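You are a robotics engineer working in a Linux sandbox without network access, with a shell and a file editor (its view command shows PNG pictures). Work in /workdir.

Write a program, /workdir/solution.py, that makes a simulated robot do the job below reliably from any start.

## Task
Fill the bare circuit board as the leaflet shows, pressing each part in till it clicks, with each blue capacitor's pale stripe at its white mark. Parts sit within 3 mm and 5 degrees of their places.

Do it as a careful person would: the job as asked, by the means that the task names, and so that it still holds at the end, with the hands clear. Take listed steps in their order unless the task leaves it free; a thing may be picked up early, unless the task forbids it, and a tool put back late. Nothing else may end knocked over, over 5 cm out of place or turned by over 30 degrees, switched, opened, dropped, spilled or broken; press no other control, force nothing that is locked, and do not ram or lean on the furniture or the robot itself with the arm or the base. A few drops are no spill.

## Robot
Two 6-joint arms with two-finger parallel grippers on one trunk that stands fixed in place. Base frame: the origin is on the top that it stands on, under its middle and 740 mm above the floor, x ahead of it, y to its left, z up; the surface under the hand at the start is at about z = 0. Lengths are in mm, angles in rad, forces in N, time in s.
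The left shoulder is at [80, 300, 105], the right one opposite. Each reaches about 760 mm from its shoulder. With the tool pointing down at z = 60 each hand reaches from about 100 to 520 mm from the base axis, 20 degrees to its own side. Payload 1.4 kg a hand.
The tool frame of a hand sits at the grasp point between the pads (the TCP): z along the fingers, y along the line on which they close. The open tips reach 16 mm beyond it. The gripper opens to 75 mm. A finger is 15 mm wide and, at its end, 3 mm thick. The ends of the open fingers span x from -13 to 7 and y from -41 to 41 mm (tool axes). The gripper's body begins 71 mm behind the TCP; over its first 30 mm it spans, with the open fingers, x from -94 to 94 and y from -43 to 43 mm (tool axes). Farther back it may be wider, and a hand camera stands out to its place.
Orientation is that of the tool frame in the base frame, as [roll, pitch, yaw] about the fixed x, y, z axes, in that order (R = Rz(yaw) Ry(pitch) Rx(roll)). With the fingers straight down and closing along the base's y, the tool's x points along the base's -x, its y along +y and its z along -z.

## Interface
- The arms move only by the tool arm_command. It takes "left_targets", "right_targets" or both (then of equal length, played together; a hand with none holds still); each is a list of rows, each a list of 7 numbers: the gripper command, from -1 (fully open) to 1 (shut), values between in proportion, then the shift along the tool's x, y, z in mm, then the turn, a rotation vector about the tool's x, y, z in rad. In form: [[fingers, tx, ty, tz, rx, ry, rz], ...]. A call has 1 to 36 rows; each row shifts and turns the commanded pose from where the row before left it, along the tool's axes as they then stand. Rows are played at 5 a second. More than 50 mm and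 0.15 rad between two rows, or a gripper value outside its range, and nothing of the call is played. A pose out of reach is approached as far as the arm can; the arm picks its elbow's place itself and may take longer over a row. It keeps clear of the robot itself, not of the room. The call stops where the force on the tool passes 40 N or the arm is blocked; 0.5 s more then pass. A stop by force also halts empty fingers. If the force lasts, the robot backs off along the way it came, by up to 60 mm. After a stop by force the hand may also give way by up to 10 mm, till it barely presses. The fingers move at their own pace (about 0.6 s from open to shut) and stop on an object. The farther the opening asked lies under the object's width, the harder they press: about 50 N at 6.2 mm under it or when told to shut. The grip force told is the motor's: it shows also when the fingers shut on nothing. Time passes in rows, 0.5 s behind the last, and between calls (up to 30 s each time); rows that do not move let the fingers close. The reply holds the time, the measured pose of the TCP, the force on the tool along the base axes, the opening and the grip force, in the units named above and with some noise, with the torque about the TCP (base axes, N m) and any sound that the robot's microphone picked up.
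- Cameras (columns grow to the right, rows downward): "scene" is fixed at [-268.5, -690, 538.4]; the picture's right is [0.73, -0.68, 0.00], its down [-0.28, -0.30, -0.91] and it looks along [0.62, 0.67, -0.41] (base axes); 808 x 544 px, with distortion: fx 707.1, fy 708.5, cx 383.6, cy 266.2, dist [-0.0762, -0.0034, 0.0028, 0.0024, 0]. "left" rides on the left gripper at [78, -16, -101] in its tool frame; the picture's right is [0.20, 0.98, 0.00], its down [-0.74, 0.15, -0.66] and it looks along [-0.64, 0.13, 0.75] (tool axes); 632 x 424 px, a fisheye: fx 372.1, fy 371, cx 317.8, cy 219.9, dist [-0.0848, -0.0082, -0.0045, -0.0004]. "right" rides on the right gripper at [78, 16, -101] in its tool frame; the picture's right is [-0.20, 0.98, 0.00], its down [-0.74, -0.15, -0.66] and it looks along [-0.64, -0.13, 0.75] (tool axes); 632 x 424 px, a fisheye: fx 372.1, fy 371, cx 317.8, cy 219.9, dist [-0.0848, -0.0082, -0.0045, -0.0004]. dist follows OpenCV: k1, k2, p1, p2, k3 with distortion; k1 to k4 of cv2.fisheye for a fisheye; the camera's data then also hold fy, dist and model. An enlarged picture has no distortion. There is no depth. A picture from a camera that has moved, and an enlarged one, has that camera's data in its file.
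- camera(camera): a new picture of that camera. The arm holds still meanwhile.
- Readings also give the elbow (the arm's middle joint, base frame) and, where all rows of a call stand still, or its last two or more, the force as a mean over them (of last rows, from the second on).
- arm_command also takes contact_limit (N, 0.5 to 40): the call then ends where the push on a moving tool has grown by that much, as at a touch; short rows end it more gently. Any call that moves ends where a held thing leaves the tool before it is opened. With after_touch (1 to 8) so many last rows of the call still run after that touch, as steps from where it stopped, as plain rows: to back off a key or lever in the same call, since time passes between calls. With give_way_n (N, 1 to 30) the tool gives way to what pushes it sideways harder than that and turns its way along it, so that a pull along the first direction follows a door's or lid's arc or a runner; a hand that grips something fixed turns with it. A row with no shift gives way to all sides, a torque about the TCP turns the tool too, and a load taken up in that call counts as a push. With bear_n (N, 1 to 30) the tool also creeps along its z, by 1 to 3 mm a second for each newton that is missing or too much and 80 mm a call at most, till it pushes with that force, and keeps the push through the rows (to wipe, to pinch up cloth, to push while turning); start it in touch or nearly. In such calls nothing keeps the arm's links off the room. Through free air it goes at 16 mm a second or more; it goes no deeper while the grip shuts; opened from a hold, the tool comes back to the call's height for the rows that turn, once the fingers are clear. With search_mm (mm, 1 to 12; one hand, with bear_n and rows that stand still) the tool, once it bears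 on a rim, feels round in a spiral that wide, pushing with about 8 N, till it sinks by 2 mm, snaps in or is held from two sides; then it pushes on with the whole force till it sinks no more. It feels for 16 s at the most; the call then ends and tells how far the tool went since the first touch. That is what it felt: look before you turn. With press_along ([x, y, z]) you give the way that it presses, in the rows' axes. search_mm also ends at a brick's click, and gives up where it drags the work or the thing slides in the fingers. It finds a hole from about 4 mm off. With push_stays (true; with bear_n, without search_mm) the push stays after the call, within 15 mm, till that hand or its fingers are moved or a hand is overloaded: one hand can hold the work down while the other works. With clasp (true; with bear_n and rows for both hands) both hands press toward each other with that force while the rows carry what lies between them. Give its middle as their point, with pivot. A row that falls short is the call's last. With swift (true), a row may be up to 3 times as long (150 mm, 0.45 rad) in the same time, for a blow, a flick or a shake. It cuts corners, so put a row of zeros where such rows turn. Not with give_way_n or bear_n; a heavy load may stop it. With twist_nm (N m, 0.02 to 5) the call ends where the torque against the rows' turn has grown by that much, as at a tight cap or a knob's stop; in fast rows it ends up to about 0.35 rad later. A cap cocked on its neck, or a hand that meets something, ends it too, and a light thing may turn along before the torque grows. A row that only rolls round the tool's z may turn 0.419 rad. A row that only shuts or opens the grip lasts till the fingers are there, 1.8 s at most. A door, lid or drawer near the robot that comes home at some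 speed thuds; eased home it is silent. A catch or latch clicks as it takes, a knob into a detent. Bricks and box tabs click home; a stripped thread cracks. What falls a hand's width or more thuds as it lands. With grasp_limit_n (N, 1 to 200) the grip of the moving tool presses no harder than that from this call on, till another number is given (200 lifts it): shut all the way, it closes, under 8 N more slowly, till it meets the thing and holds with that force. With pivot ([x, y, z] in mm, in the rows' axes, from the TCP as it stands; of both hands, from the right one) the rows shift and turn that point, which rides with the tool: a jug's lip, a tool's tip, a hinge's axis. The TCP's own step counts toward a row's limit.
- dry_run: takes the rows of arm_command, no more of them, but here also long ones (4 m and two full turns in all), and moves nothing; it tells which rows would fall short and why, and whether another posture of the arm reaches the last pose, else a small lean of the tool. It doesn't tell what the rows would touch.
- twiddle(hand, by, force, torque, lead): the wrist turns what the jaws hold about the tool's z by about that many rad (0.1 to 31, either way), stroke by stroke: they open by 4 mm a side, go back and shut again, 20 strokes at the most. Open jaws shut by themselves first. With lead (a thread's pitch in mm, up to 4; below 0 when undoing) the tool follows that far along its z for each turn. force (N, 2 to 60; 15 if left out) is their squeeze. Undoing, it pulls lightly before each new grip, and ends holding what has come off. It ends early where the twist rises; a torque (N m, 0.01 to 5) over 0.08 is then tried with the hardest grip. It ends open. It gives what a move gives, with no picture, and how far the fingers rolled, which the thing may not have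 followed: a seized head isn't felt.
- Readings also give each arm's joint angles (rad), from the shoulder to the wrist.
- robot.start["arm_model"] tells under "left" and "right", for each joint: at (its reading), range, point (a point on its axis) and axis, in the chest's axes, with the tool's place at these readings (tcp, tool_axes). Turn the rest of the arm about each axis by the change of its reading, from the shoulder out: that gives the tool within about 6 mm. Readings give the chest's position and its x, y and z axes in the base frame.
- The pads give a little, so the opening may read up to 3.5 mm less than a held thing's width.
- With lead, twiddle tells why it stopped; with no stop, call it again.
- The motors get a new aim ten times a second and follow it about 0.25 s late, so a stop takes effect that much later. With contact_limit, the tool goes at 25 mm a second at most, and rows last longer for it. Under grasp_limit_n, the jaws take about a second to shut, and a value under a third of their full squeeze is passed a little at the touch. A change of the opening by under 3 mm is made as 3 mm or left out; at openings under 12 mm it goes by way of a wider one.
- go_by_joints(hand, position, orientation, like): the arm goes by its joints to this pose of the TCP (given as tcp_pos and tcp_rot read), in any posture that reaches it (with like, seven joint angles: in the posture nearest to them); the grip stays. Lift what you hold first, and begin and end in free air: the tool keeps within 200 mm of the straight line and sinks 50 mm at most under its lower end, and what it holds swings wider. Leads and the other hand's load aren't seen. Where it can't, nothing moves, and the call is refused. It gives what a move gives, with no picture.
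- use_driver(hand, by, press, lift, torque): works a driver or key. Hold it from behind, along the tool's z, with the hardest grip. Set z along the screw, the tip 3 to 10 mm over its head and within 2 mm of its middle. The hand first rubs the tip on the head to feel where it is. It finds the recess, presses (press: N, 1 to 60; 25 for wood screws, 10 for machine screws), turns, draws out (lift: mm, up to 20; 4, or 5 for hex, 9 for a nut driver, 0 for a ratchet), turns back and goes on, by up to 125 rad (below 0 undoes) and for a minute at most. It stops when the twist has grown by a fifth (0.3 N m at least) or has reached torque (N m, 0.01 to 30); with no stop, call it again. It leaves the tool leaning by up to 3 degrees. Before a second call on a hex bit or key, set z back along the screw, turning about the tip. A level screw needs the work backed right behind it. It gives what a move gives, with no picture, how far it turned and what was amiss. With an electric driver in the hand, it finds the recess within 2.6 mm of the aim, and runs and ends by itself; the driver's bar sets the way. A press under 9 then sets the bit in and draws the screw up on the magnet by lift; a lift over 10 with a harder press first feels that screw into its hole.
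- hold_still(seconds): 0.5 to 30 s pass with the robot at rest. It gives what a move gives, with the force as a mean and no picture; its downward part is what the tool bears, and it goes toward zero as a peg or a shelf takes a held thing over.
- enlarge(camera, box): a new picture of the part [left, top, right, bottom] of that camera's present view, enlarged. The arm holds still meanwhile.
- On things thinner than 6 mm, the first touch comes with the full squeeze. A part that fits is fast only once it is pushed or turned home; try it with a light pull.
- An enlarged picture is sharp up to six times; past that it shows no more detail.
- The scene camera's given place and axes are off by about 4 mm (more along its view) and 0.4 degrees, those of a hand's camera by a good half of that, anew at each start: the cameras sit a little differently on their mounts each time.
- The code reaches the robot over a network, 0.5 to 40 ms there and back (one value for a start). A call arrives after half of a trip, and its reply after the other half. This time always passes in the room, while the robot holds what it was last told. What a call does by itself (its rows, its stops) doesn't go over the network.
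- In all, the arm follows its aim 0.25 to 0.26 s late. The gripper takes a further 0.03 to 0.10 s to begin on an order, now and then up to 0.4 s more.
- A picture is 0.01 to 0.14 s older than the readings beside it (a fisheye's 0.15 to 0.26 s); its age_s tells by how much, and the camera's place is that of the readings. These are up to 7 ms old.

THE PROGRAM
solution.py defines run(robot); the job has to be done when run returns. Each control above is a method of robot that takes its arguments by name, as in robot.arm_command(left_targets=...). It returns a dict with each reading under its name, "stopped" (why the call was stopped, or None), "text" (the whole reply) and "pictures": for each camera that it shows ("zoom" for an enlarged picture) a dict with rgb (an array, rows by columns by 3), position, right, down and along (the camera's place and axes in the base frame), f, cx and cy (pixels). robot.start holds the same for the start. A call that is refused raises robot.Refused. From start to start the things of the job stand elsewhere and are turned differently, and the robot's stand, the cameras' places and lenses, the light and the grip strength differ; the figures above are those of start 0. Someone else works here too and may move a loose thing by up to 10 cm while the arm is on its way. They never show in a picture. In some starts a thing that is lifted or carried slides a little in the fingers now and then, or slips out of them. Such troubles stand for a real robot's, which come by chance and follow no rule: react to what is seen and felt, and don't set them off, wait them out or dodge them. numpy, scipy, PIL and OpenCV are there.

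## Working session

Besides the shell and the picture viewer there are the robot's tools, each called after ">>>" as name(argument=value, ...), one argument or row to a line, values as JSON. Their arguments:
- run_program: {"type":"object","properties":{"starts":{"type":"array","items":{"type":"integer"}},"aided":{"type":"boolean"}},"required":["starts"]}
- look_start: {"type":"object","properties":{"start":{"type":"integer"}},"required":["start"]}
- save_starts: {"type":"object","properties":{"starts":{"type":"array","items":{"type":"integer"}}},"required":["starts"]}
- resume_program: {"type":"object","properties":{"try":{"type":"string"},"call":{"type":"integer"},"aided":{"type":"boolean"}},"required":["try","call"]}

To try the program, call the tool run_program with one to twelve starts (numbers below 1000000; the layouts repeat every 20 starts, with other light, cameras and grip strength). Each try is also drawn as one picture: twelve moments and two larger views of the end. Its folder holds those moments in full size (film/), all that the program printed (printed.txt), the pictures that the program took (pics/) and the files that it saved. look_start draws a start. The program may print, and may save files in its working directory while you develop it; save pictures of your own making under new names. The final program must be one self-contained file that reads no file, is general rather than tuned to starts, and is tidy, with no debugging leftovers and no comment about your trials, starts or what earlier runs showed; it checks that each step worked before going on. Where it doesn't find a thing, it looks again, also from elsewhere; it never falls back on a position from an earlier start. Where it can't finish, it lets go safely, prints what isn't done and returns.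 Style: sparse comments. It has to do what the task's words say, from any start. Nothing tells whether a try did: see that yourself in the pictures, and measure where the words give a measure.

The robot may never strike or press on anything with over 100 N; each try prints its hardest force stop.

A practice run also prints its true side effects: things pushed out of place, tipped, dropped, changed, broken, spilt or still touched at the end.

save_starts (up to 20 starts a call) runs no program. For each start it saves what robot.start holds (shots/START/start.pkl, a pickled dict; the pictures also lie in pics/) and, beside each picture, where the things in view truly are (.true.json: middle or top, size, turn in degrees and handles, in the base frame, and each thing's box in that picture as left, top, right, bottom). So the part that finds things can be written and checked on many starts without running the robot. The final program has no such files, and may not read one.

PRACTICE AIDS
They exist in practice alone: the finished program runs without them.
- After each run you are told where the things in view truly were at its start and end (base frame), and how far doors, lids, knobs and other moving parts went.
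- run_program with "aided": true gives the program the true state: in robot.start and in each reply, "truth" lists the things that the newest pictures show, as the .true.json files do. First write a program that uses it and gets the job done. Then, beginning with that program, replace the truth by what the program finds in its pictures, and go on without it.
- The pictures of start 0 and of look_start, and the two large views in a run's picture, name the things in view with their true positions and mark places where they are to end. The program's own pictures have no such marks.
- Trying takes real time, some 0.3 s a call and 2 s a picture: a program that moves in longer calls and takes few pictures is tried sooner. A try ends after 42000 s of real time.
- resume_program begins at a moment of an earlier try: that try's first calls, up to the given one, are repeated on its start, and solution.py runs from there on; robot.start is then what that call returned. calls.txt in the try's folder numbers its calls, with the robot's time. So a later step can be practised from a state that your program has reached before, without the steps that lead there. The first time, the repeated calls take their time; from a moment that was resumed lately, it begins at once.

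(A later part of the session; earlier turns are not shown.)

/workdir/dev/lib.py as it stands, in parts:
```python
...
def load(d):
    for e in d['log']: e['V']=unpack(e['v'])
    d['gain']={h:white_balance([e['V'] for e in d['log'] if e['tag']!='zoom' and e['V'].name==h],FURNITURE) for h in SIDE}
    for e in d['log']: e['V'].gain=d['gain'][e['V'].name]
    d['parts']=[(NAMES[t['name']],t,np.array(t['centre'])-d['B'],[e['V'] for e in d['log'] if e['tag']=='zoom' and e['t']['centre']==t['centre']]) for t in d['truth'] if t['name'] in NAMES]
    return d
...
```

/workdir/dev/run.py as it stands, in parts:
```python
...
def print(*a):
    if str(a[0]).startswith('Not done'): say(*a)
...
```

```bash
cd /workdir && cat src/d_parts.py
```

```text
# ---------------------------------------------------------------- parts in pictures

# Each paint's colours under white balance: runs from a dark to a light shade, with their spread and share.
SHADES = {
    'pallet': [((70, 67, 56), (220, 213, 185), 2.8, 1), ((15, 13, 6), (90, 82, 50), 5, .05)],
    'mat': [((18, 28, 24), (95, 142, 121), 4.5, 1)],
    'navy': [((12, 15, 21), (80, 95, 128), 4.5, 1), ((4, 4, 4), (30, 32, 34), 4, .1)],
    'board': [((15, 60, 32), (115, 175, 135), 10, 1), ((90, 140, 105), (255, 255, 255), 7, .1)],
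    'brass': [((40, 32, 5), (220, 190, 90), 14, 1)],
    'white': [((115, 111, 104), (255, 250, 245), 4, 1)],
    'metal': [((50, 51, 52), (245, 245, 250), 4, 1), ((60, 59, 53), (160, 157, 144), 3, .4)],
    'red': [((55, 14, 12), (200, 52, 47), 10, 1), ((150, 40, 36), (230, 110, 105), 10, .3)],
    'yellow': [((100, 80, 12), (255, 215, 60), 12, 1)],
    'black': [((5, 5, 5), (60, 61, 62), 3.5, 1), ((60, 61, 62), (130, 132, 132), 3, .2)],
    'coil': [((25, 14, 5), (210, 125, 65), 11, 1), ((10, 28, 12), (75, 155, 85), 10, .4)],
    'blue': [((18, 16, 40), (68, 64, 140), 7, 1), ((50, 48, 100), (140, 138, 175), 8, .25)],
    'stripe': [((85, 83, 97), (225, 222, 242), 6, 1)],
    'grey': [((20, 20, 21), (170, 172, 178), 4, 1)]}
PART_PAINTS = PAINTS[PAINTS.index('white'):-1]
CUBE = pose(Rotation.create_group('O').as_matrix())


def likelihood(colours, paint):
    total = 0
    for dark, light, spread, share in SHADES[paint]:
        run, offset = np.subtract(light, dark, dtype=np.float32), colours - np.float32(dark)
        miss = offset - np.clip(offset @ run / (run @ run), 0, 1)[..., None] * run
        total = total + np.float32(share / spread ** 2 / norm(run)) / (1 + np.einsum('...i,...i', miss, miss) / (6 * spread ** 2)) ** 4
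    return total


def paint_odds(view, scene, step):
    """On a coarser grid: how much more each pixel looks like each part's paint than like what should be there."""
    pixels = pixel_grid(view, step)
    shape = len(np.unique(pixels[:, 0])), -1
    depth, behind, _ = cast(scene + view.robot, view.eye, view.rays(pixels))
    behind = np.where(view.holds(pixels, 0), behind, 0).reshape(shape)
    raw = sample(view.blurred(.45 * step), pixels.reshape(*shape, 2))
    colours = np.minimum(np.where(raw.min(-1, keepdims=True) > 235, raw * view.gain.mean(), raw * view.gain), 255).astype(np.float32)
    likes = {paint: likelihood(colours, paint) for paint in SHADES}
    usual = 3e-7 + .03 * sum(likes.values())
    for paint, like in likes.items():
        usual = usual + like * cv2.dilate(np.uint8(behind == PAINTS.index(paint)), np.ones((3, 3), np.uint8))
    odds = {paint: (likes[paint] - usual) / (likes[paint] + usual) for paint in PART_PAINTS}
    known = ndimage.minimum_filter(~np.isin(behind, [0, PAINTS.index('robot')]), 3)
    return odds, depth.reshape(shape), known


class Clues:
    """A view boiled down for scoring many poses of a part quickly."""

    def __init__(self, view, scene, point):
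        self.view, scale = view, view.scale(point)
        self.step = max(scale / 2.2, 1.)
        odds, depth, known = paint_odds(view, scene, self.step)
        self.depth = ndimage.minimum_filter(depth, 2)
        tone = np.log(sample(view.blurred(.55 * self.step), pixel_grid(view, self.step).reshape(*depth.shape, 2)) + 40)
        du, dv = np.gradient(tone, axis=(0, 1))
        tensor = np.stack([(dv * dv).sum(-1), -2 * (du * dv).sum(-1), (du * du).sum(-1)], -1)
        tensor /= tensor[..., :1] + tensor[..., 2:] + .05 ** 2
        odds['print'] = 5 * (blur(tensor[..., 0] + tensor[..., 2], 1.5) - .45)
        colours = np.stack([np.where(known, odds[p], np.minimum(odds[p], .2)) if p in odds else 0 * depth for p in PAINTS], -1)
        self.levels = [(blur(colours, sigma).reshape(-1, len(PAINTS)), blur(tensor, sigma).reshape(-1, 3) * gain)
                       for sigma, gain in ((2.4, 2.), (.9, 1.2))]

    def cells(self, local):
        pixels = (self.view.project_local(local) + .5) / self.step
        u, v = (np.clip(pixels[..., k], 0, self.depth.shape[k] - 1).astype(np.int32) for k in (0, 1))
        cells = u * self.depth.shape[1] + v
        inside = (np.abs(pixels[..., 0] - u) < 1) & (np.abs(pixels[..., 1] - v) < 1)
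        return cells, inside & (norm(local) < self.depth.ravel()[cells] + 3), pixels

    def colour(self, kind, poses, level=1, thin=1):
        """The area of the part's picture that has the right paint less that which has not, and the whole area."""
        points, normals, area, paints = kind.body.skin
        seen = (inv(self.view.T) @ poses).astype(np.float32)
        local = apply(seen, np.float32(points[::thin]))
        facing = -np.einsum('nmi,nmi->nm', unit(local), np.float32(normals[::thin]) @ np.swapaxes(seen[:, :3, :3], 1, 2))
        cells, shown, _ = self.cells(local)
        weight = np.maximum(facing, 0) * shown * (area * thin) * (paints[::thin] != 'other')
        return (weight * self.levels[level][0][cells, [PAINTS.index(p) for p in paints[::thin]]]).sum(1), weight.sum(1)

    def score(self, kind, poses, level):
        thin = 1 + len(kind.body.edges) // 350
        edges = np.float32(kind.body.edges[::thin])
        seen = (inv(self.view.T) @ poses).astype(np.float32)
        eye = inv(seen)[:, :3, 3]
        a, b = (eye @ edges[:, k:k + 3].T - (edges[:, k:k + 3] * edges[:, :3]).sum(1) for k in (6, 9))
        which, edge = np.nonzero((a * b < 0) | (edges[:, 13] > 0) & (a > 0) & (b > 0))
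        local = np.einsum('nij,nj->ni', seen[which, :3, :3], edges[edge, :3]) + seen[which, :3, 3]
        cells, shown, pixels = self.cells(local)
        along = np.einsum('nij,nj->ni', seen[which, :3, :3], edges[edge, 3:6])
        run = (self.view.project_local(local + along) + .5) / self.step - pixels
        (u, v), tensor = unit(run).T, self.levels[level][1][cells]
        response = np.minimum(tensor[:, 0] * u * u + tensor[:, 1] * u * v + tensor[:, 2] * v * v, 1) - .35
        lines = np.bincount(which, response * shown * edges[edge, 12] * norm(run) / 2.2 * thin, len(poses))
        return self.colour(kind, poses, level, 2)[0] + 2.5 * lines

    def slide(self, kind, T, reach):
        """The pose, shifted across the view to where it suits this picture best."""
        ray = unit(apply(T, kind.middle) - self.view.eye)
        right = unit(np.cross(self.view.T[:3, Y], ray))
        steps = grid(*[np.linspace(-reach, reach, 9)] * 2)
        poses = pose(position=steps @ [right, np.cross(ray, right)]) @ T
        return poses[np.argmax(self.score(kind, poses, 1) - 20 * (norm(steps) / reach) ** 2)]


def evolve(kind, clues, poses, stages):
    """Let each pose try random small changes and keep the better; fewer poses go on from stage to stage."""
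    centred, back = poses @ pose(position=kind.middle), pose(position=-kind.middle)
    for keep, level, rounds, tries, reach, swing in stages:
        def score(candidates):
            return sum(clue.score(kind, candidates @ back, level) for clue in clues)

        scores = score(centred)
        order = np.argsort(-scores)[:keep]
        centred, scores, rows = centred[order], scores[order], np.arange(len(order))
        for _ in range(rounds):
            sizes = RANDOM.choice([.15, .5, 1.], (len(rows), tries, 2))
            changed = centred[:, None] @ exp6(RANDOM.normal(0, 1, (len(rows), tries, 6)) * np.repeat(sizes * (reach, swing), 3, -1))
            new = score(changed.reshape(-1, 4, 4)).reshape(-1, tries)
            best = new.argmax(1)
            better = new[rows, best] > scores
            centred[better], scores[better] = changed[rows, best][better], new[rows, best][better]
    return centred[np.argsort(-scores)] @ back


def polish(kind, T, views, scene, each, prior):
    """Lay the part's edges on those of the views, each view with its own small error.

    Returns the pose, the pose as each view has it, and the lengths of edge that agree and that should show.
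    """
    centre, count = apply(T, kind.middle), len(views)
    belief, sureness = prior or (T, np.diag(np.repeat([10, .5], 3) ** -2.))
    trusts = []
    for view in views:
        lever = np.eye(6)
        lever[:3, 3:] = np.cross(centre - view.eye, np.eye(3))
        trusts.append(np.linalg.inv(lever @ np.linalg.inv(view.sureness) @ lever.T + np.diag(np.repeat([.05, .001], 3) ** 2)))
    for turn_, reach in enumerate((2, 1.5, 1.2, 1, .7, .5)):
        if turn_ % 2 == 0:
            edges = [moved_edges(shown_edges(view, kind.body, own, scene), inv(own)) for view, own in zip(views, each)]
        H, pull = np.zeros((count + 1, 6, count + 1, 6)), np.zeros((count + 1, 6))
        H[-1, :, -1], pull[-1] = sureness, sureness @ twist_at(centre, belief @ inv(T))
        agreed = 0
        for k, view in enumerate(views):
            own, drawn, support = edge_pull(view, moved_edges(edges[k], each[k]), centre, reach)
            tie = trusts[k] @ twist_at(centre, T @ inv(each[k]))
            H[k, :, k], H[k, :, -1], H[-1, :, k], pull[k] = own + trusts[k], -trusts[k], -trusts[k], drawn + tie
            H[-1, :, -1] += trusts[k]
            pull[-1] -= tie
            agreed += support * edges[k][3].sum()
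        steps = np.linalg.solve(H.reshape(pull.size, -1), pull.ravel()).reshape(-1, 6)
        *each, T = about(centre, steps) @ np.array(each + [T])
    return T, each, agreed, sum(e[3].sum() for e in edges)


def unlikely(kind, T, scene):
    """By how much a part lying at this pose would reach into other things, or float above them."""
    points = apply(T, kind.points)
    solid = [item for item in scene if item[0] is not CLIPS]
    depth = -min(clearance(solid, points[:len(points) - len(kind.pins)], 0, 1), clearance(GROUND, points, 0, 1))
    return max(depth - 1.5, clearance(scene, points, 0, 8) - 1.5, 0)


def resting(kind, T, scene):
    """The pose moved up out of the ground, or down onto what is under it, by a little."""
    poses = shift(z=np.arange(0, 3.1, .25)) @ T
    sunk = clearance(GROUND, apply(poses, kind.points), 0, 1) < -.2
    return poses[sunk.argmin()] if sunk[0] else shift(z=-np.clip(clearance(scene, apply(T, kind.points), 0, 3) - .2, 0, 3)) @ T


class Fit:
    """A part's pose in some views, with its merit against other fits and its quality from 0 to 1."""

    def __init__(self, kind, T, clues, scene, lying=True, reach=3., prior=None):
        self.kind = kind
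        self.T, self.each, agreed, length = polish(kind, T, [clue.view for clue in clues], scene,
                                                   [clue.slide(kind, T, reach) if reach else T for clue in clues], prior)
        right, area = np.sum([clue.colour(kind, own[None]) for clue, own in zip(clues, self.each)], 0)[:, 0]
        self.amiss = unlikely(kind, self.T, scene) if lying else 0
        self.merit = agreed - .35 * length + (.25 if lying else .2) * right - 15 * self.amiss
        self.edges, self.colour = agreed / (length + 10), right / (area + 20)
        self.lead = np.inf
        self.quality = self.edges + .5 * self.colour - .05 * self.amiss


def look_alikes(kind):
    """Turns of the part that leave its bulk about as it was."""
    if kind is FUSE:
        return []
    if kind is CAPACITOR:
        turns = [turn(Z, a) @ over for a in np.arange(12) * np.pi / 6 for over in (np.eye(4), FLIP)][1:]
    else:
        turns = [T for T in CUBE if np.abs(np.abs(T[:3, :3]) @ kind.size - kind.size).max() < 5.5 and np.trace(T) < 3.9]
    return [pose(position=kind.middle) @ T @ pose(position=-kind.middle) for T in turns]


def symmetries(kind):
    """Turns of the part after which it fits its place as well as before."""
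    if kind is FUSE:
        return (turn(Z, [[0], [np.pi]]) @ about(kind.middle, np.arange(24)[:, None] * [0, 0, 0, 0, np.pi / 12, 0])).reshape(-1, 4, 4)
    return turn(Z, [0.] if kind in (RELAY, RECTIFIER, CAPACITOR) else [0, np.pi])


def same_pose(kind, A, B, within=3., swing=.3):
    if norm(apply(A, kind.middle) - apply(B, kind.middle)) > within:
        return False
    if kind is FUSE:
        return abs(A[:3, Y] @ B[:3, Y]) > np.cos(swing)
    return angle_between(A @ symmetries(kind), B).min() < swing


def follow_up(kind, T, clues, scene, spread):
    """The best fit near where a part should be, or turned over or round if that suits the pictures far better."""
    centre, eye = apply(T, kind.middle), clues[0].view.eye
    fits = [Fit(kind, T, clues, scene, False, reach, (T, spread)) for reach in (0, 3)]
    for _ in range(4):
        starts = []
        for start in evolve(kind, clues, np.repeat(T[None], 20, 0), [(20, 0, 7, 8, 4, .12), (8, 1, 6, 10, 1, .06)]):
            if len(clues) == 1:
                ray = apply(start, kind.middle) - eye
                start = pose(position=unit(ray) * norm(centre - eye) - ray) @ start
            if len(starts) < 3 and not any(same_pose(kind, start, other, .5, .06) for other in starts):
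                starts.append(start)
        fits += [Fit(kind, start, clues, scene, False, reach, (T, spread / 9)) for start, reach in zip(starts[:1] + starts, (2, 0, 0, 0))]
        best = max(fits, key=lambda fit: fit.merit - 4 * norm(twist_at(centre, fit.T @ inv(T)) @ np.linalg.cholesky(spread)))
        if best.edges > .66:
            break
    turned = [best.T @ other for other in look_alikes(kind) if not same_pose(kind, other, np.eye(4))]
    scores = sum(clue.score(kind, own @ inv(best.T) @ np.array(turned), 1) for clue, own in zip(clues, best.each)) if turned else []
    rivals = [Fit(kind, turned[i], clues, scene, False, 2, (turned[i], spread / 9)) for i in np.argsort(scores)[::-1][:2]]
    return max([best, *rivals], key=lambda fit: fit.merit + 25 * (fit is best))


def recognise(kind, clues, scene, point):
    """The best fit of a kind near a point; its lead is over the best different pose."""
    turns = (turn(Z, np.arange(5) * np.pi / 10)[:, None] @ CUBE).reshape(-1, 4, 4)
    size = kind.size.max()
    start = evolve(kind, clues, pose(position=point) @ turns @ pose(position=-kind.middle), [(12, 0, 5, 8, size / 5, .1)])[0]
    seeds = pose(position=apply(start, kind.middle)) @ turns @ pose(position=-kind.middle)
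    poses = evolve(kind, clues, np.concatenate([start[None], seeds]),
                   [(60, 0, 4, 5, size / 14, .2), (20, 0, 6, 8, 1.5, .15), (8, 1, 8, 12, .7, .08)])
    fits = []
    for T in poses:
        if len(fits) < 3 and not any(same_pose(kind, T, fit.T, 1.5, .15) for fit in fits):
            fits.append(Fit(kind, T, clues, scene))
    first = max(fits, key=lambda fit: fit.merit)
    for other in look_alikes(kind):
        if not any(same_pose(kind, first.T @ other, fit.T, 1, .1) for fit in fits):
            fits.append(Fit(kind, first.T @ other, clues, scene))
    best = max(fits, key=lambda fit: fit.merit)
    best.lead = min([best.merit - fit.merit for fit in fits if not same_pose(kind, fit.T, best.T, 4, .6)], default=np.inf)
    return best


# The paints that give a thing away, the kinds that it may then be, and its rough radius.
SIGNS = [(('blue', 'stripe'), [CAPACITOR], 16), (('yellow',), [FILM], 9), (('red',), [RED], 6), (('coil',), [CHOKE], 11),
         (('black',), [RELAY, CHOKE, RECTIFIER], 12), (('metal',), [RECTIFIER, FUSE, RELAY], 8),
         (('white', 'metal'), [WHITE, RESISTOR, FUSE, RECTIFIER], 6)]


def strangers(views, scene, area):
    """Places where the views agree on a part's paint that the scene doesn't explain: strength, point and sign."""
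    xs, ys = (np.arange(area[:, k].min() - 10, area[:, k].max() + 11, 3) for k in (X, Y))
    ground = grid(xs, ys, [200.])
    ground[:, Z] = np.maximum(PALLET_TOP * (PALLET.solids[0].distance(ground * (1, 1, 0) + 5 * UP) < 3),
                              BOARD_TOP * (np.abs(ground[:, :2]) < (66, 96)).all(1))
    total, count = np.zeros((2, len(SIGNS), len(ground)))
    for view in views:
        odds, depth, known = paint_odds(view, scene, 2)
        for k, (paints, _, radius) in enumerate(SIGNS):
            local = apply(inv(view.T), ground + radius * UP)
            pixels, distance = view.project_local(local), norm(local)
            near = np.flatnonzero(view.holds(pixels, 2) & (distance < 480))
            cells = (pixels[near, ::-1] - .5)[None] / 2
            shown = (sample(np.float32(known), cells)[0] > .9) & (sample(depth, cells)[0] > distance[near] - radius)
            weight = shown * np.minimum(300 / distance[near], 1) ** 2
            total[k, near] += weight * sample(np.float32(np.maximum(np.max([odds[p] for p in paints], 0), 0)), cells)[0]
            count[k, near] += weight
    found = []
    for sign, sums, counts in zip(SIGNS, total, count):
        heat = blur((sums / (counts + .3)).reshape(len(xs), len(ys)), sign[2] / 3 * .6)
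        peaks = np.flatnonzero((heat == ndimage.maximum_filter(heat, sign[2] * 2 // 3 + 1)) & (heat > .1))
        found += [(heat.flat[k], ground[k] + sign[2] * UP, sign) for k in peaks]
    return sorted(found, key=lambda item: -item[0])
```

```bash
cd /workdir && cat src/j_job.py; cat dev/v.py; cat dev/z.py
```

```text
# ---------------------------------------------------------------- the job

EASES = (0, .7, 1.4)


class Job(Hands):
    def __init__(self, robot):
        super().__init__(robot)
        self.last_seen, self.in_the_way = None, None

    def begin(self):
        for arm in self.arms:
            if not arm.parked and not arm.sightings:
                arm.follow([arm.q - (0, .15, .05, 0, 0, 0)])
            arm.opening = 0
        for arm in self.arms:
            self.park(arm)
        self.survey()

    def open_places(self):
        return [place for place in LEAFLET if not any(part.place is place for part in self.seated)]

    @property
    def held(self):
        return [arm.load for arm in self.arms if arm.load]

    def look_round(self, centre, radius):
        area, views = SEARCH_AREA[self.within_reach(SEARCH_AREA) & (norm(SEARCH_AREA - centre) < radius)], []
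        for arm in sorted(self.arms, key=lambda arm: arm.parked):
            mine = area[(area[:, Y] * arm.side > -30) | (radius < 150)]
            if len(mine) and (not views or radius >= 150):
                self.park(arm.other)
                arm.opening = 0
                views += self.scan(arm, mine)
        if views:
            self.search(views, area)

    def find_again(self):
        """Look for a part that has moved or fallen, in wider and wider circles."""
        near, self.last_seen, count = self.last_seen, None, len(self.loose)
        for radius in (45, 130, 260):
            if len(self.loose) == count and self.missing():
                self.look_round(near, radius)

    def find(self, kind):
        """Look all over for a part; one that was taken for a like one is looked at anew."""
        alike = {other for _, kinds, _ in SIGNS if kind in kinds for other in kinds}
        for doubted in ((), alike):
            self.loose = [part for part in self.loose if part.kind not in doubted]
            self.look_round(np.zeros(3), np.inf)
            if any(part.kind is kind for part in self.loose):
                return
        raise Setback(f'no {kind.name} was found')

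    def set_aside(self, part):
        """The next move that takes a part to a free spot."""
        for steady, ease in itertools.product((True, not self.held), EASES):
            leg = self.leg(part, self.starts(part, ease), self.rests(part, 60, steady), lambda arm: [], False, ease)
            if leg:
                break
        else:
            self.in_the_way = None
            raise Setback(f'there is no way to set the {part.kind.name} aside')
        if self.held:
            self.in_the_way = None
            self.put_down(leg.giver, part, leg.goal)
        else:
            self.pick(leg.giver, part, leg.first)

    def neighbour(self, parts):
        """A loose part that may be keeping the hands off these."""
        gaps = {other: min(clearance([(other.kind.bulk, other.T)], apply(part.T, part.kind.points), 0, 50) for part in parts)
                for other in self.loose if other not in parts}
        return min((other for other, gap in gaps.items() if gap < 45), key=gaps.get, default=None)

    def step(self, places):
        """Do the next move towards filling one of these places, which are all for one kind of part."""
        kind = places[0][0]
        if self.last_seen is not None and not self.held:
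            return self.find_again()
        strays = [part for part in self.held + self.loose if part is self.in_the_way or part.kind is not kind
                  and (part in self.held or (np.abs(part.middle[:2]) < (70, 100)).all())]
        if strays and (not self.held or strays[0] in self.held):
            return self.set_aside(strays[0])
        parts = self.held or [part for part in self.loose if part.kind is kind]
        if not parts:
            return self.find(kind)
        for ease in EASES[len(self.held):]:
            leg, part = self.plan(parts, places, ease)
            if leg:
                break
        else:
            self.in_the_way = parts[0] if self.held else self.neighbour(parts)
            raise Setback(f'there is no way to handle the {kind.name}')
        if not self.held:
            self.pick(leg.giver, part, leg.first)
        elif leg.taker:
            self.hand_over(part, leg)
        elif leg.place:
            self.insert(leg.giver, part, leg)
        else:
            self.put_down(leg.giver, part, leg.goal)

    def recover(self):
        """Find out what each hand still holds, and bring the hands into free air."""
        for arm in sorted(self.arms, key=lambda arm: arm.load is not None):
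            with contextlib.suppress(Setback):
                arm.set_opening(arm.opening)
                if arm.load and arm.width < arm.load.hold.width[0] - 6:
                    self.forget(arm.load, arm.tool[:3, 3])
                    arm.load = None
                if not arm.load and arm.width > arm.opening + 2:
                    self.let_go(arm, 8)
                for _ in range(2):
                    if arm.gap(arm.q[None], self.obstacles(arm))[0] < 10:
                        self.withdraw(arm)
                if arm.load:
                    self.check_grip(arm)

    def attempt(self, action, *arguments):
        try:
            action(*arguments)
            return True
        except (Setback, ValueError, self.robot.Refused) as trouble:
            print(trouble)
            with contextlib.suppress(ValueError, self.robot.Refused):
                self.recover()
            return False

    def fill(self, kind):
        """Fill the open places of one kind, as long as that gets anywhere."""
        setbacks = steps = 0
        while setbacks < 15 and steps < 60 and (places := [place for place in self.open_places() if place[0] is kind]):
            done, steps = len(self.seated), steps + 1
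            if not self.attempt(self.step, places):
                setbacks += 1
                if self.held and setbacks % 3 == 0:
                    self.in_the_way = self.held[0]
            if len(self.seated) > done:
                setbacks = steps = 0

    def work(self):
        if self.surveyed or any(self.attempt(self.begin) for _ in range(3)):
            for kind in KINDS * 2:
                self.fill(kind)

    def lay_down(self, arm):
        """Lower what the hand holds onto whatever is under it."""
        path = np.array([arm.q, *arm.away(arm.tool, -400 * UP)])
        room = arm.gap(path, self.obstacles(arm), 5)
        arm.follow(path[:1 + np.argmax(np.r_[room[1:], 0] < 1)])
        self.let_go(arm, 8)
        self.withdraw(arm)

    def finish(self):
        for _ in range(3):
            if self.held:
                self.attempt(self.set_aside, self.held[0])
        for arm in self.arms:
            if arm.load:
                self.attempt(self.lay_down, arm)
        for arm in self.arms * 2:
            self.attempt(self.park, arm)
        for kind, x, y in self.open_places() + [part.place for part in self.seated if not part.fast]:
            print(f'Not done: the {kind.name} at ({x}, {y}) mm from the middle of the board.')


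def run(robot):
    cv2.setNumThreads(1)
    job = Job(robot)
    job.work()
    job.finish()
# v.py run idx... : draw logged fits
exec(open('/workdir/dev/lib.py').read())
def unp(p): return unpack(dict(p,rgb=cv2.imdecode(p['jpg'],1)))
def getlog(r): return pickle.load(open(glob.glob(f'/workdir/runs/{r}*')[0]+'/log.pkl','rb'))
def views_of(e):
    V=[unp(p) for p in e['views']]
    for v,p in zip(V,e['views']): v.gain=p['gain']
    return V
def scene_of(e): return FURNITURE+[(BY[k].body,T) for k,T in e['scene']]
if __name__=='__main__':
    L=getlog(sys.argv[1]); ims=[]
    for n in sys.argv[2:]:
        e=L[int(n)]; f=e['fit']
        for k,v in enumerate(views_of(e)):
            sc=scene_of(e); im=draw(v,[(BOARD,np.eye(4)),(PALLET,np.eye(4)),(BLOCKS,np.eye(4))],sc,col=(255,255,0))
            if e['tag']=='track': im=draw(v,[(BY[e['kind']].body,f['each'][k] if f else e['T'])],sc,img=im,col=(255,0,255) if f else (255,0,0))
            elif f: im=draw(v,[(BY[f['kind']].body,f['each'][k])],sc,img=im)
            ims.append(label(im,f"#{n} {v.name}"))
    sheet(ims,min(len(ims),3 if len(ims)!=4 else 2),size=632 if len(ims)<7 else 480)
# z.py run idx... : zoom on the feet in logged gauges (raw | drawn)
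import sys
args=sys.argv[1:]; sys.argv=['x']
src=open('/workdir/dev/v.py').read().split("if __name__")[0]; exec(src)
L=getlog(args[0]); ims=[]
for n in args[1:]:
    e=L[int(n)]; f=e['fit']; kind=BY[e['kind']]
    for k,v in enumerate(views_of(e)):
        T=f['each'][k] if f else e['T']; c=apply(T,feet(kind).mean(0)*.6)
        p=v.project(c); r=int(v.focus[0]*(max(np.abs(feet(kind)[:,:2]).max(),3)+8)/norm(c-v.eye))
        M=np.array([[180/r,0,180-180/r*p[0]],[0,180/r,180-180/r*p[1]]])
        raw=cv2.warpAffine(v.rgb,M,(360,360),flags=cv2.INTER_CUBIC); im=raw.copy()
        for pin in kind.pins:
            a,b=[(M@np.r_[v.project(apply(T,np.r_[pin,z])),1]).round().astype(int) for z in (0,-PIN)]
            cv2.circle(im,tuple(map(int,a)),3,(255,0,255),1); cv2.circle(im,tuple(map(int,b)),3,(255,0,0),1)
        ims.append(label(im,f"#{n} {v.name}"))
sheet(ims,4,size=360)
```

```bash
cd /workdir && ls runs/035_start108 runs/010_start8 runs/017* runs/018* | head -80; python dev/sum.py 035_start108 | head -40; cat dev/run.py; cat dev/lib.py
```

```text
runs/010_start8:
calls.txt
film
film.png
pics
printed.txt
solution.py

runs/017_start5:
calls.txt
film
film.png
log.pkl
pics
printed.txt
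solution.py

runs/018_start121:
calls.txt
film
film.png
log.pkl
pics
printed.txt
solution.py

runs/018_start28:
calls.txt
film
film.png
log.pkl
pics
printed.txt
solution.py

runs/018_start50:
calls.txt
film
film.png
log.pkl
pics
printed.txt
solution.py

runs/018_start72:
calls.txt
film
film.png
log.pkl
pics
printed.txt
solution.py

runs/018_start97:
calls.txt
film
film.png
log.pkl
pics
printed.txt
solution.py

runs/035_start108:
calls.txt
ck.pkl
film
film.png
log.pkl
moves.pkl
pics
printed.txt
solution.py
trace.txt
035_start108
  209 fuse: pick put_ pick inse.. snap3
  264 red header: pick hand inse..s. snap4
   find NOPLAN NOPLAN NOPLAN [416 there is no way to handle the white header] NOPLAN NOPLAN NOPLAN [418 there is no way to handle the white header] NOPLAN NOPLAN NOPLAN [420 there is no way to handle the white header] NOPLAN NOPLAN NOPLAN [422 there is no way to handle the white header] NOPLAN NOPLAN NOPLAN [424 there is no way to handle the white header] NOPLAN NOPLAN NOPLAN [426 there is no way to handle the white header] NOPLAN NOPLAN NOPLAN [428 there is no way to handle the white header] NOPLAN NOPLAN NOPLAN [430 there is no way to handle the white header] NOPLAN NOPLAN NOPLAN [432 there is no way to handle the white header] NOPLAN NOPLAN NOPLAN [434 there is no way to handle the white header] NOPLAN NOPLAN NOPLAN [436 there is no way to handle the white header] NOPLAN NOPLAN NOPLAN [438 there is no way to handle the white header] NOPLAN NOPLAN NOPLAN [440 there is no way to handle the white header] NOPLAN NOPLAN NOPLAN [442 there is no way to handle the white header] NOPLAN NOPLAN NOPLAN [444 there is no way to handle the white header] set_ [446 there is no way to set the white header aside] set_ [448 there is no way to set the white header aside] set_ [450 there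 is no way to set the white header aside] set_ [452 there is no way to set the white header aside] set_ [454 there is no way to set the white header aside] set_ [456 there is no way to set the white header aside] set_ [458 there is no way to set the white header aside] set_ [460 there is no way to set the white header aside] set_ [462 there is no way to set the white header aside] set_ [464 there is no way to set the white header aside] set_ [466 there is no way to set the white header aside] set_ [468 there is no way to set the white header aside] set_ [470 there is no way to set the white header aside] set_ [472 there is no way to set the white header aside] set_ [474 there is no way to set the white header aside] set_ [476 there is no way to set the white header aside] set_ [478 there is no way to set the white header aside] set_ [480 there is no way to set the white header aside] set_ [482 there is no way to set the white header aside] set_ [484 there is no way to set the white header aside] set_ [486 there is no way to set the white header aside] set_ [488 there is no way to set the white header aside]

import sys,pickle,time,io,os,traceback,re
SEEN=set(); MOVES=[]; TRUTH=[]
LOG=[]; CALLS=[0]; T00=[0]
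def pack(v): return dict(new=1,jpg=cv2.imencode('.png',v.rgb)[1],T=v.T,focus=v.focus,middle=v.middle,bend=v.bend,sureness=v.sureness,name=v.name,gain=v.gain,riding=[T for b,T in v.riding],standing=[T for b,T in v.standing])
def shared():
    S={'ROOM':ROOM,'RAILS':RAILS}
    for k in KINDS: S['k'+k.name]=k
    for i,p in enumerate(LEAFLET): S[f'p{i}']=p
    return S
def dump_job(job):
    S={id(v):k for k,v in shared().items()}; S[id(job.robot)]='robot'
    class P(pickle.Pickler):
        def persistent_id(s,o): return S.get(id(o)) or (('cls',o.__name__) if isinstance(o,type) and globals().get(o.__name__) is o and o.__name__!='Rotation' else None)
    f=io.BytesIO(); P(f).dump(job); return f.getvalue()
def load_job(data,robot):
    S=dict(shared(),robot=robot)
    class U(pickle.Unpickler):
        def persistent_load(s,k): return globals()[k[1]] if isinstance(k,tuple) else S[k]
    job=U(io.BytesIO(data)).load(); job.__dict__.setdefault('mishaps',[])
    for a in job.arms:
        if len(a.errors)==24 and a.sightings:
            class V: pass
            S=a.sightings; a.errors=0*ERROR_SPREAD; a.base=shift(-380)@a.foot
            for n in (2,4,8,len(S),len(S)):
                a.sightings=S[:n-1]; v=V(); v.q,v.T,W=S[n-1]; a.learn(v,W@np.linalg.inv(np.eye(6)-UNMODELLED@W))
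    return job
class Counted:
    def __init__(s,r): s.r=r; s.start=r.start; s.Refused=r.Refused; s.t=0
    def __getattr__(s,n):
        def f(**k):
            CALLS[0]+=1; o=getattr(s.r,n)(**k); s.t=o.get('time_s',s.t); TRUTH[:]=o.get('truth') or TRUTH
            if n=='arm_command':
                h='left' if 'left_targets' in k else 'right'
                odd=[l for l in o['text'].split('\n') if not l.startswith(('time_s','left_','right_','chest'))and l.strip()]
                odd=[l for l in odd if re.sub(r'[-\d.]+','',l) not in SEEN or 'heard' in l or 'short' in l]; SEEN.update(re.sub(r'[-\d.]+','',l) for l in odd)
                if odd or o['stopped']: say('   !',h,o['stopped'],odd)
            return o
        return f
def truth_of(T,kind):
    b=[t for t in TRUTH if t['name']=='bare board']; c=[t for t in TRUTH if kind.name.split()[-1] in t['name'] and 'centre' in t]
    if not b or not c: return ''
    B=np.array(b[0]['centre'])*(1,1,0); t=min(c,key=lambda t:norm(np.array(t['centre'])-B-T[:3,3]))
    return 'T(%.1f %.1f %.1f) tilt %s'%(*(np.array(t['centre'])-B),t.get('tilt'))
def say(*a): OUT.write(' '.join(str(x) for x in (CALLS[0],)+a)+'\n'); OUT.flush()
def wrap(cls,name,before=None,after=None):
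    f=getattr(cls,name)
    def g(self,*a,**k):
        if before: before(self,*a,**k)
        o=f(self,*a,**k)
        if after: after(o,self,*a,**k)
        return o
    setattr(cls,name,g)
def instrument():
    def tracked(fit,job,part,T,views,spread,held=False):
        LOG.append(dict(tag='track',call=CALLS[0],kind=part.kind.name,T=T,spread=spread,views=[pack(v) for v in views],fit=fit and dict(vars(fit),kind=None),scene=[(p.kind.name,p.T) for p in job.loose+job.seated if p is not part]))
        c=apply(T,part.kind.middle)
        if fit: say('   fit',f'#{len(LOG)-1} e{fit.edges:.2f} c{fit.colour:.2f}',*[twist_at(c,e@inv(T))*np.repeat([1,57.3],3) for e in fit.each])
        else: say('   fit',f'#{len(LOG)-1} NONE')
    wrap(Hands,'track',after=tracked)
    def inspected(o,job,point,kinds,radius,without=None):
        fit,views=o; LOG.append(dict(tag='inspect',call=CALLS[0],point=point,kinds=[k.name for k in kinds],fit=fit and dict(vars(fit),kind=fit.kind.name),views=[pack(v) for v in views],scene=[(p.kind.name,p.T) for p in job.loose+job.seated]))
        say(' inspect',f'#{len(LOG)-1}',point,fit and f'{fit.kind.name} q{fit.quality:.2f} lead{fit.lead:.0f} n{len(views)}')
    wrap(Cell,'inspect',after=inspected)
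    def gauged(fit,job,arm,part,goal,fixes):
        if not fit: return
        m=Misfit(part.kind,fit.T,goal); miss=apply(fit.T,feet(part.kind))-apply(m.goal,feet(part.kind))
        say({'press':'  probe','comes_free':'  lift'}.get(sys._getframe(2).f_code.co_name,'  peck'),' '.join(str(x) for x in miss),log6(fit.T@inv(m.goal))[3:]*57.3,'IN'*int(m.entered),len(fixes),truth_of(fit.T,part.kind))
    wrap(Hands,'gauge',after=gauged)
    def planned(o,job,parts,places,ease=0):
        leg,p=o; say('plan',parts[0].kind.name,ease,leg and f"{leg.giver.name[0]}{leg.taker.name[0] if leg.taker else ''}{'' if leg.place else '>put'} {leg.cost:.1f}",f'{time.process_time()-T00[0]:.0f}s')
    wrap(Planner,'plan',lambda *a,**k:T00.__setitem__(0,time.process_time()),planned)
    for n in('pick','hand_over','put_down','insert','find','find_again','set_aside','recover'): wrap(Job,n,lambda job,*a,n=n:say(' '+n,f't={job.robot.t:.0f}'))
    N=[0]
    def sighted(view,job,arm,point=None,radius=None,unsure=False):
        if unsure:
            LOG.append(dict(tag='sight',call=CALLS[0],views=[pack(view)],fit=None,q=view.q,scene=[(p.kind.name,p.T) for p in job.loose+job.seated]))
            c=view.eye+150*view.T[:3,2]; say('   sight',f'#{len(LOG)-1}',arm.name,twist_at(c,view.T@inv(OLD[0]))*np.repeat([1,57.3],3),twist_at(c,view.T@inv(arm.tool@arm.lens()))[:3])
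    OLD=[0]; wrap(Arm,'look',None,lambda v,*a:OLD.__setitem__(0,v.T)); wrap(Cell,'sight',after=sighted)
    def moved(text,arm,qs,**k):
        MOVES.append((CALLS[0],arm.name,np.array(qs),arm.motors,arm.force,sys._getframe(2).f_code.co_name))
        if MOVES[-1][-1]=='press': say('   press',(arm.q-arm.aim)*1e3,arm.force,(arm.tool@arm.load.grip)[:3,3])
        elif MOVES[-1][-1]=='slide':
            L=sys._getframe(2).f_locals; say('   slide',L['pull'],apply(arm.tool_at(arm.q-L['push']*FLEX),L['foot'])-L['end'],arm.force)
        elif np.abs(arm.q-arm.aim).max()>.035: say('   OFF',arm.name,(arm.q-arm.aim)*1e3)
    wrap(Arm,'play',after=moved)
    wrap(Arm,'settle',lambda arm,T,point=np.zeros(3),*a,**k:N.__setitem__(0,(CALLS[0],norm(apply(arm.tool,point)-apply(T,point)))),lambda o,arm,*a,**k:say('   settle',f'{N[0][1]:.1f}->{o:.1f} in {CALLS[0]-N[0][0]}'))
    wrap(Arm,'set_opening',None,lambda o,arm,w,**k:say('   width',arm.name,f'{w:.1f} {arm.width:.1f}'))
    wrap(Arm,'reset_command',None,lambda o,arm:say('   reset',arm.name,arm.adrift,(arm.q-arm.aim)*1e3))
    wrap(Job,'step',lambda job,places:CK.__setitem__(CALLS[0],dump_job(job)))
    rec=Job.recover
    def recover(job):
        if sys.exc_info()[0] and not issubclass(sys.exc_info()[0],Setback): say('SETBACK',traceback.format_exc())
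        rec(job)
    Job.recover=recover
    NS=[0]
    def told(s,*a):
        say('SETBACK',*a); Exception.__init__(s,*a); NS[0]+=1
        if NS[0]>36: raise KeyboardInterrupt
    Setback.__init__=told
CK={}
import builtins
def print(*a):
    if str(a[0]).startswith('Not done'): say(*a)
def run(robot):
    global OUT
    np.set_printoptions(precision=1,suppress=True,linewidth=200); cv2.setNumThreads(1)
    OUT=open('trace.txt','w'); instrument(); robot=Counted(robot); job=None
    try:
        if RESUME:
            CALLS[0]=RESUME[1]; job=load_job(pickle.load(open(f'/workdir/runs/{RESUME[0]}/ck.pkl','rb'))[RESUME[1]],robot)
        else:
            job=Job(robot)
        if LIMIT:
            step=Job.step; n0=len(job.seated)
            def limited(self,places):
                if len(self.seated)>=n0+LIMIT: raise KeyboardInterrupt
                step(self,places)
            Job.step=limited
        job.work(); job.finish()
    except KeyboardInterrupt: pass
    except Exception: say(traceback.format_exc()); builtins.print(traceback.format_exc()[-600:])
    finally:
        if job: CK[CALLS[0]]=dump_job(job)
        pickle.dump(CK,open('ck.pkl','wb')); pickle.dump(LOG,open('log.pkl','wb')); pickle.dump(MOVES,open('moves.pkl','wb'))
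    builtins.print(len(job.seated),'seated',CALLS[0],'calls',round(time.process_time()),'s cpu')
import glob,pickle,time,sys,os,json
exec(''.join(open(f).read() for f in sorted(glob.glob('/workdir/src/*.py'))))
np.set_printoptions(precision=2,suppress=True,linewidth=170)
def draw(view,items,scene=(),k=1,img=None,col=(255,0,255)):
    im=cv2.resize(view.rgb,None,fx=k,fy=k,interpolation=cv2.INTER_CUBIC) if img is None else img
    for body,T in items:
        p,al,ac,ln,br=shown_edges(view,body,T,list(scene))
        if not len(p): continue
        a=(view.project(p-al*ln[:,None]*.22)+.5)*k-.5; b=(view.project(p+al*ln[:,None]*.22)+.5)*k-.5
        for u,v in zip(a,b): cv2.line(im,tuple(np.int32(u*16)),tuple(np.int32(v*16)),col,1,cv2.LINE_AA,4)
    return im
def sheet(ims,cols,path='/workdir/a.png',size=None):
    if size: ims=[cv2.resize(i,None,fx=size/max(i.shape[:2]),fy=size/max(i.shape[:2]),interpolation=cv2.INTER_AREA) for i in ims]
    H=max(i.shape[0] for i in ims); W=max(i.shape[1] for i in ims); out=np.zeros((H*-(-len(ims)//cols),W*cols,3),np.uint8)
    for n,i in enumerate(ims): out[n//cols*H:n//cols*H+i.shape[0],n%cols*W:n%cols*W+i.shape[1]]=i
    cv2.imwrite(path,out[...,::-1])
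def label(im,s):
    im=np.ascontiguousarray(im); cv2.putText(im,s,(5,22),0,.7,(0,0,0),4); cv2.putText(im,s,(5,22),0,.7,(255,255,0),1); return im
MOUNT0={'left':exp6([78.22,-16.54,-100.32,-.5991,-.4891,1.3027]),'right':exp6([78.15,16.23,-100.26,-.5132,-.6329,1.6892])}
def old_view(d,e):
    B=d['B'].copy(); B[2,3]=0; v=e['v']; h=v['h']
    V=View(dict(rgb=v['rgb'],f=v['f'],fy=v['fy'],cx=v['cx'],cy=v['cy'],model=v['model'],dist=v['d']),inv(B)@v['T'])
    tool=V.T@inv(shift(*d['x'][h][6:9])@MOUNT0[h]@exp6([0,0,0,*d['x'][h][9:12]]))
    tool=inv(V.T)@tool; V.riding=[(FINGERS[s],tool@shift(y=s*v['w']/2)) for s in(1,-1)]+[(palm(MOUNT0[h])[0],tool)]
    return V
def unpack(p):
    V=View(dict(rgb=p['rgb'],f=p['focus'][0],fy=p['focus'][1],cx=p['middle'][0],cy=p['middle'][1],model='fisheye' if p['bend'] is not None else None,dist=p['bend']),p['T'])
    V.middle=p['middle']+(0 if p['bend'] is not None or 'new' in p else np.array([.6,1.5])*p['focus']/372/1.1); V.sureness=p['sureness']; V.name=p['name']; other='left' if V.name=='right' else 'right'
    V.riding=list(zip([FINGERS[1],FINGERS[-1],RAILS],p['riding'])); V.standing=list(zip(LINKS[:2]+LINKS+[FINGERS[1],FINGERS[-1],PALM[other]],p['standing']))
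    return V
PALM={h:palm(MOUNT0[h])[0] for h in SIDE}
NAMES={'cartridge fuse':FUSE,'white header':WHITE,'red header':RED,'film capacitor':FILM,'power relay':RELAY,'cement resistor':RESISTOR,'finned rectifier':RECTIFIER,'ring choke':CHOKE,'electrolytic capacitor':CAPACITOR}
def datasets():
    for f in sorted(glob.glob('/workdir/runs/01[78]_start*/log.pkl')+glob.glob('/workdir/runs/0*_start*/survey.pkl')):
        d=pickle.load(open(f,'rb')); d['id']=f.split('/')[-2].split('start')[1]; yield d
def load(d):
    for e in d['log']: e['V']=unpack(e['v'])
    d['gain']={h:white_balance([e['V'] for e in d['log'] if e['tag']!='zoom' and e['V'].name==h],FURNITURE) for h in SIDE}
    for e in d['log']: e['V'].gain=d['gain'][e['V'].name]
    d['parts']=[(NAMES[t['name']],t,np.array(t['centre'])-d['B'],[e['V'] for e in d['log'] if e['tag']=='zoom' and e['t']['centre']==t['centre']]) for t in d['truth'] if t['name'] in NAMES]
    return d
BY={k.name:k for k in KINDS}
class FakeRobot:
    def __init__(s,n=0): s.start=pickle.load(open(f'/workdir/shots/{n}/start.pkl','rb'))
def restore(f,n=0):
    d=pickle.load(open(f,'rb')); c=Cell(FakeRobot(n))
    for a in c.arms: vars(a).update(d['arms'][a.name]); a.q=a.aim=a.home; a.opening=a.width=0; a.palm,a.palm_balls=palm(a.mount)
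    c.loose=[Part(BY[k],resting(BY[k],T,FURNITURE)) for k,T,q in d['loose']]; c.surveyed=True
    d['B']=np.array([t for t in d['truth'] if t['name']=='bare board'][0]['centre'][:2]+[0])
    return c,d
def checkpoint(run,call=None):
    src=open('/workdir/dev/run.py').read(); exec(src[src.index('def shared'):src.index('class Counted')],globals()); import io as _io; globals()['io']=_io
    CK=pickle.load(open(glob.glob(f'/workdir/runs/{run}*')[0]+'/ck.pkl','rb'))
    return list(CK) if call is None else load_job(CK[call],FakeRobot(0))
```

```bash
cd /workdir && python - <<'E'
import json,glob
for s in (8,18):
    names={}
    for f in glob.glob(f'shots/{s}/pics/*.true.json'):
        d=json.load(open(f))
        items=d if isinstance(d,list) else d.get('things',d)
        for t in items:
            names[t['name']]=t
    print(s)
    for n,t in names.items(): print('  ',n,{k:v for k,v in t.items() if k in('middle','top','size','turn','tilt')})
E
```

```text
8
   cartridge fuse {'size': [38.0, 10.0, 10.0], 'tilt': 0}
   red header {'size': [12.0, 10.0, 18.0], 'tilt': 90}
   film capacitor {'size': [26.0, 11.0, 26.0], 'tilt': 90}
   power relay {'size': [32.0, 27.0, 26.0], 'tilt': 90}
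   cement resistor {'size': [14.0, 10.0, 30.0], 'tilt': 90}
   finned rectifier {'size': [30.0, 15.0, 38.0], 'tilt': 129}
   ring choke {'size': [34.0, 22.0, 41.0], 'tilt': 115}
   electrolytic capacitor {'size': [32.0, 32.0, 56.0], 'tilt': 90}
   bare board {'size': [190.0, 130.0, 14.0], 'tilt': 0}
   board kit pallet {'size': [600.0, 560.0, 39.0], 'tilt': 0}
   leaflet {'size': [420.0, 193.0, 265.0], 'tilt': 0}
18
   cartridge fuse {'size': [38.0, 10.0, 10.0], 'tilt': 174}
   white header {'size': [20.0, 10.0, 18.0], 'tilt': 90}
   film capacitor {'size': [26.0, 11.0, 26.0], 'tilt': 90}
   power relay {'size': [32.0, 27.0, 26.0], 'tilt': 0}
   cement resistor {'size': [14.0, 10.0, 30.0], 'tilt': 90}
   finned rectifier {'size': [30.0, 15.0, 38.0], 'tilt': 90}
   ring choke {'size': [34.0, 22.0, 41.0], 'tilt': 97}
   electrolytic capacitor {'size': [32.0, 32.0, 56.0], 'tilt': 67}
   bare board {'size': [190.0, 130.0, 14.0], 'tilt': 0}
   board kit pallet {'size': [600.0, 560.0, 39.0], 'tilt': 0}
   leaflet {'size': [420.0, 193.0, 265.0], 'tilt': 0}
```

```bash
cd /workdir && python - <<'E'
import pickle,numpy as np
d=pickle.load(open('runs/018_start28/log.pkl','rb'))
print(d.keys(), d['B'])
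for t in d['truth']: print(t['name'], np.array(t['centre'])-d['B'], t.get('tilt'), t.get('turn'))
E
head -60 runs/035_start108/trace.txt | cut -c1-160; grep -n inspect runs/035_start108/trace.txt | cut -c1-140; ls runs/035_start108/film runs/035_start108/pics | head -30;  ls runs/035_start108/pics | wc -l
```

```text
dict_keys(['B', 'log', 'truth', 'arms']) [403.  30.   0.]
cartridge fuse [ 143. -251.   20.] 0 None
red header [-205.  -14.    5.] 90 None
film capacitor [ 26. 197.  21.] 90 None
film capacitor [ -41. -284.   21.] 90 None
power relay [-210.  185.   14.] 90 None
cement resistor [-210.   96.    5.] 90 None
cement resistor [119.  95.  20.] 90 None
finned rectifier [  -8. -316.   14.] 129 None
ring choke [  69. -315.   17.] 115 None
electrolytic capacitor [140. 251.  31.] 90 None
electrolytic capacitor [ 85. 160.  45.] 0 None
electrolytic capacitor [  99. -198.   30.] 90 None
electrolytic capacitor [ 125. -329.   15.] 90 None
bare board [ 0.  0. 38.] 0 None
board kit pallet [90.  0. 20.] 0 None
leaflet [261.   0. 148.] 0 None
1    ! left None ["left joints allow a turn about the tool's z of: [2.094, -2.094]"]
2    ! right None ["right joints allow a turn about the tool's z of: [2.094, -2.094]"]
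97  inspect #0 [ 105. -193.   31.] capacitor q1.04 lead226 n3
103  inspect #1 [ 129. -328.   16.] capacitor q0.94 lead114 n3
109  inspect #2 [ -42. -286.   24.] film capacitor q1.02 lead56 n3
115  inspect #3 [  66. -322.   11.] choke q0.84 lead563 n3
121  inspect #4 [  -6. -316.   12.] rectifier q0.84 lead188 n3
127  inspect #5 [ 132. -244.   23.] fuse q0.86 lead389 n3
134  inspect #6 [141. 254.  31.] capacitor q0.92 lead340 n3
140  inspect #7 [ 99. 164.  31.] capacitor q0.77 lead393 n3
146  inspect #8 [ 27. 200.  24.] film capacitor q1.00 lead89 n3
152  inspect #9 [-204.  -16.    6.] red header q1.10 lead95 n3
158  inspect #10 [-210.  185.   12.] relay q0.89 lead87 n3
164  inspect #11 [120.  92.  21.] resistor q0.89 lead65 n3
170  inspect #12 [-210.   98.    6.] resistor q1.05 lead54 n3
176  inspect #13 [165. 272.  21.] rectifier q0.06 lead31 n3
182  inspect #14 [-228.  188.    6.] white header q-0.24 lead4 n3
189  inspect #15 [  93. -178.   21.] white header q-0.29 lead2 n3
196  inspect #16 [78. 92. 21.] white header q0.21 lead5 n3
202  inspect #17 [102. 239.  21.] white header q-0.26 lead3 n3
209  inspect #18 [ 114. -208.   21.] rectifier q0.05 lead16 n3
209 plan fuse 0 r>put 2.2 5s
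209  pick t=502
211    fit #19 e0.70 c0.63 [-0.5 -0.1  0.3  0.9  0.6  0. ]
218    settle 2.3->0.8 in 6
222    settle 1.2->0.4 in 3
223    width right 0.0 9.0
225    fit #20 e0.53 c-0.00 [ 0.5  0.  -0.1  0.2  0.2  0.2]
225 plan fuse 0.7 r>put 0.5 5s
225  put_down t=531
229    settle 3.4->1.2 in 2
231    width right 18.0 18.1
233    fit #21 e0.65 c0.53 [ 0.6  0.2  0.2 -1.4  0.   0.2]
233 plan fuse 0 l 1.5 2s
233  pick t=551
236    fit #22 e0.68 c0.54 [-0.3 -1.4 -0.1  1.9  0.1  0.3]
239    settle 1.1->0.6 in 2
243    settle 0.9->0.6 in 3
244    width left 0.0 9.2
246    fit #23 e0.58 c0.00 [ 0.3 -0.3  0.6  0.   0.   0.3]
246 plan fuse 0.7 l 1.4 1s
246  insert t=573
249    sight #24 left [-0.2  0.2  0.2  0.   0.1  0. ] [-0.2  0.2  0.2]
251    sight #25 right [ 0.1 -1.1  0.3  0.2 -0.2 -0.1] [ 0.1 -1.   0.3]
254    fit #26 e0.56 c-0.10 [-0.4  0.2  0.5 -1.3  0.6 -1.8] [-0.4  0.2  0.5 -1.3  0.6 -1.8]
254   peck [2.3 1.9 9.3] [ 1.6  1.9 10. ] [-1.4  0.  -1.3]  2 T(-44.0 -10.0 51.0) tilt 23
257    fit #27 e0.55 c0.04 [ 0.3 -0.  -0.1  1.   3.6  1.2] [ 0.3  0.  -0.1  1.   3.6  1.2]
257   peck [-0.2 -0.3  5.6] [ 0.1 -0.3  5. ] [ 1.2 -0.   0.5] IN 2 T(-46.0 -12.0 47.0) tilt 23
258    press [  0.  -28.8  -9.4  20.   13.4  -6.2] [ 0.2 -1.6  5.6] [-42.7 -13.   42. ]
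259    press [  0.  -51.9 -25.1  43.6  24.1  -9.4] [-0.8  1.9  9.3] [-43.2 -13.2  40.6]
261    ! left None ['heard: snap']
261    press [  0.  -73.9 -30.1  57.8  35.8 -11.1] [-2.   3.7 14. ] [-43.4 -13.   36.5]
262    press [ 0.  -4.1 -0.7  1.3  4.7 -3. ] [ 0.8 -1.6  1.9] [-42.6 -12.5  38.5]
263    width left 15.2 15.3
264 plan red header 0 rl 6.3 2s
264  pick t=611
267    fit #28 e0.85 c0.62 [-0.3  0.3  0.8  0.2 -0.   0.2]
270    settle 1.1->0.6 in 2
271    settle 0.6->0.6 in 0
272    width right 0.0 10.6
3:97  inspect #0 [ 105. -193.   31.] capacitor q1.04 lead226 n3
4:103  inspect #1 [ 129. -328.   16.] capacitor q0.94 lead114 n3
5:109  inspect #2 [ -42. -286.   24.] film capacitor q1.02 lead56 n3
6:115  inspect #3 [  66. -322.   11.] choke q0.84 lead563 n3
7:121  inspect #4 [  -6. -316.   12.] rectifier q0.84 lead188 n3
8:127  inspect #5 [ 132. -244.   23.] fuse q0.86 lead389 n3
9:134  inspect #6 [141. 254.  31.] capacitor q0.92 lead340 n3
10:140  inspect #7 [ 99. 164.  31.] capacitor q0.77 lead393 n3
11:146  inspect #8 [ 27. 200.  24.] film capacitor q1.00 lead89 n3
12:152  inspect #9 [-204.  -16.    6.] red header q1.10 lead95 n3
13:158  inspect #10 [-210.  185.   12.] relay q0.89 lead87 n3
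14:164  inspect #11 [120.  92.  21.] resistor q0.89 lead65 n3
15:170  inspect #12 [-210.   98.    6.] resistor q1.05 lead54 n3
16:176  inspect #13 [165. 272.  21.] rectifier q0.06 lead31 n3
17:182  inspect #14 [-228.  188.    6.] white header q-0.24 lead4 n3
18:189  inspect #15 [  93. -178.   21.] white header q-0.29 lead2 n3
19:196  inspect #16 [78. 92. 21.] white header q0.21 lead5 n3
20:202  inspect #17 [102. 239.  21.] white header q-0.26 lead3 n3
21:209  inspect #18 [ 114. -208.   21.] rectifier q0.05 lead16 n3
93:377  inspect #37 [162. 269.  21.] rectifier q0.05 lead5 n5
94:384  inspect #38 [  99. -178.   21.] rectifier q-0.08 lead1 n3
95:390  inspect #39 [ 105. -217.   21.] rectifier q0.23 lead9 n3
96:397  inspect #40 [81. 92. 21.] rectifier q-0.09 lead0 n3
97:404  inspect #41 [  -3. -178.   21.] white header q-0.08 lead4 n3
98:416  inspect #42 [21. 20. 40.] white header q0.86 lead24 n5
runs/035_start108/film:
00_0s.png
01_43s.png
02_85s.png
03_130s.png
04_204s.png
05_265s.png
06_378s.png
07_471s.png
08_656s.png
09_908s.png
10_1010s.png
11_1142s.png

runs/035_start108/pics:
000_left.json
000_left.png
000_right.json
000_right.png
000_scene.json
000_scene.png
008_left.json
008_left.png
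010_left.json
010_left.png
013_left.json
013_left.png
017_left.json
017_left.png
021_left.json
336
```

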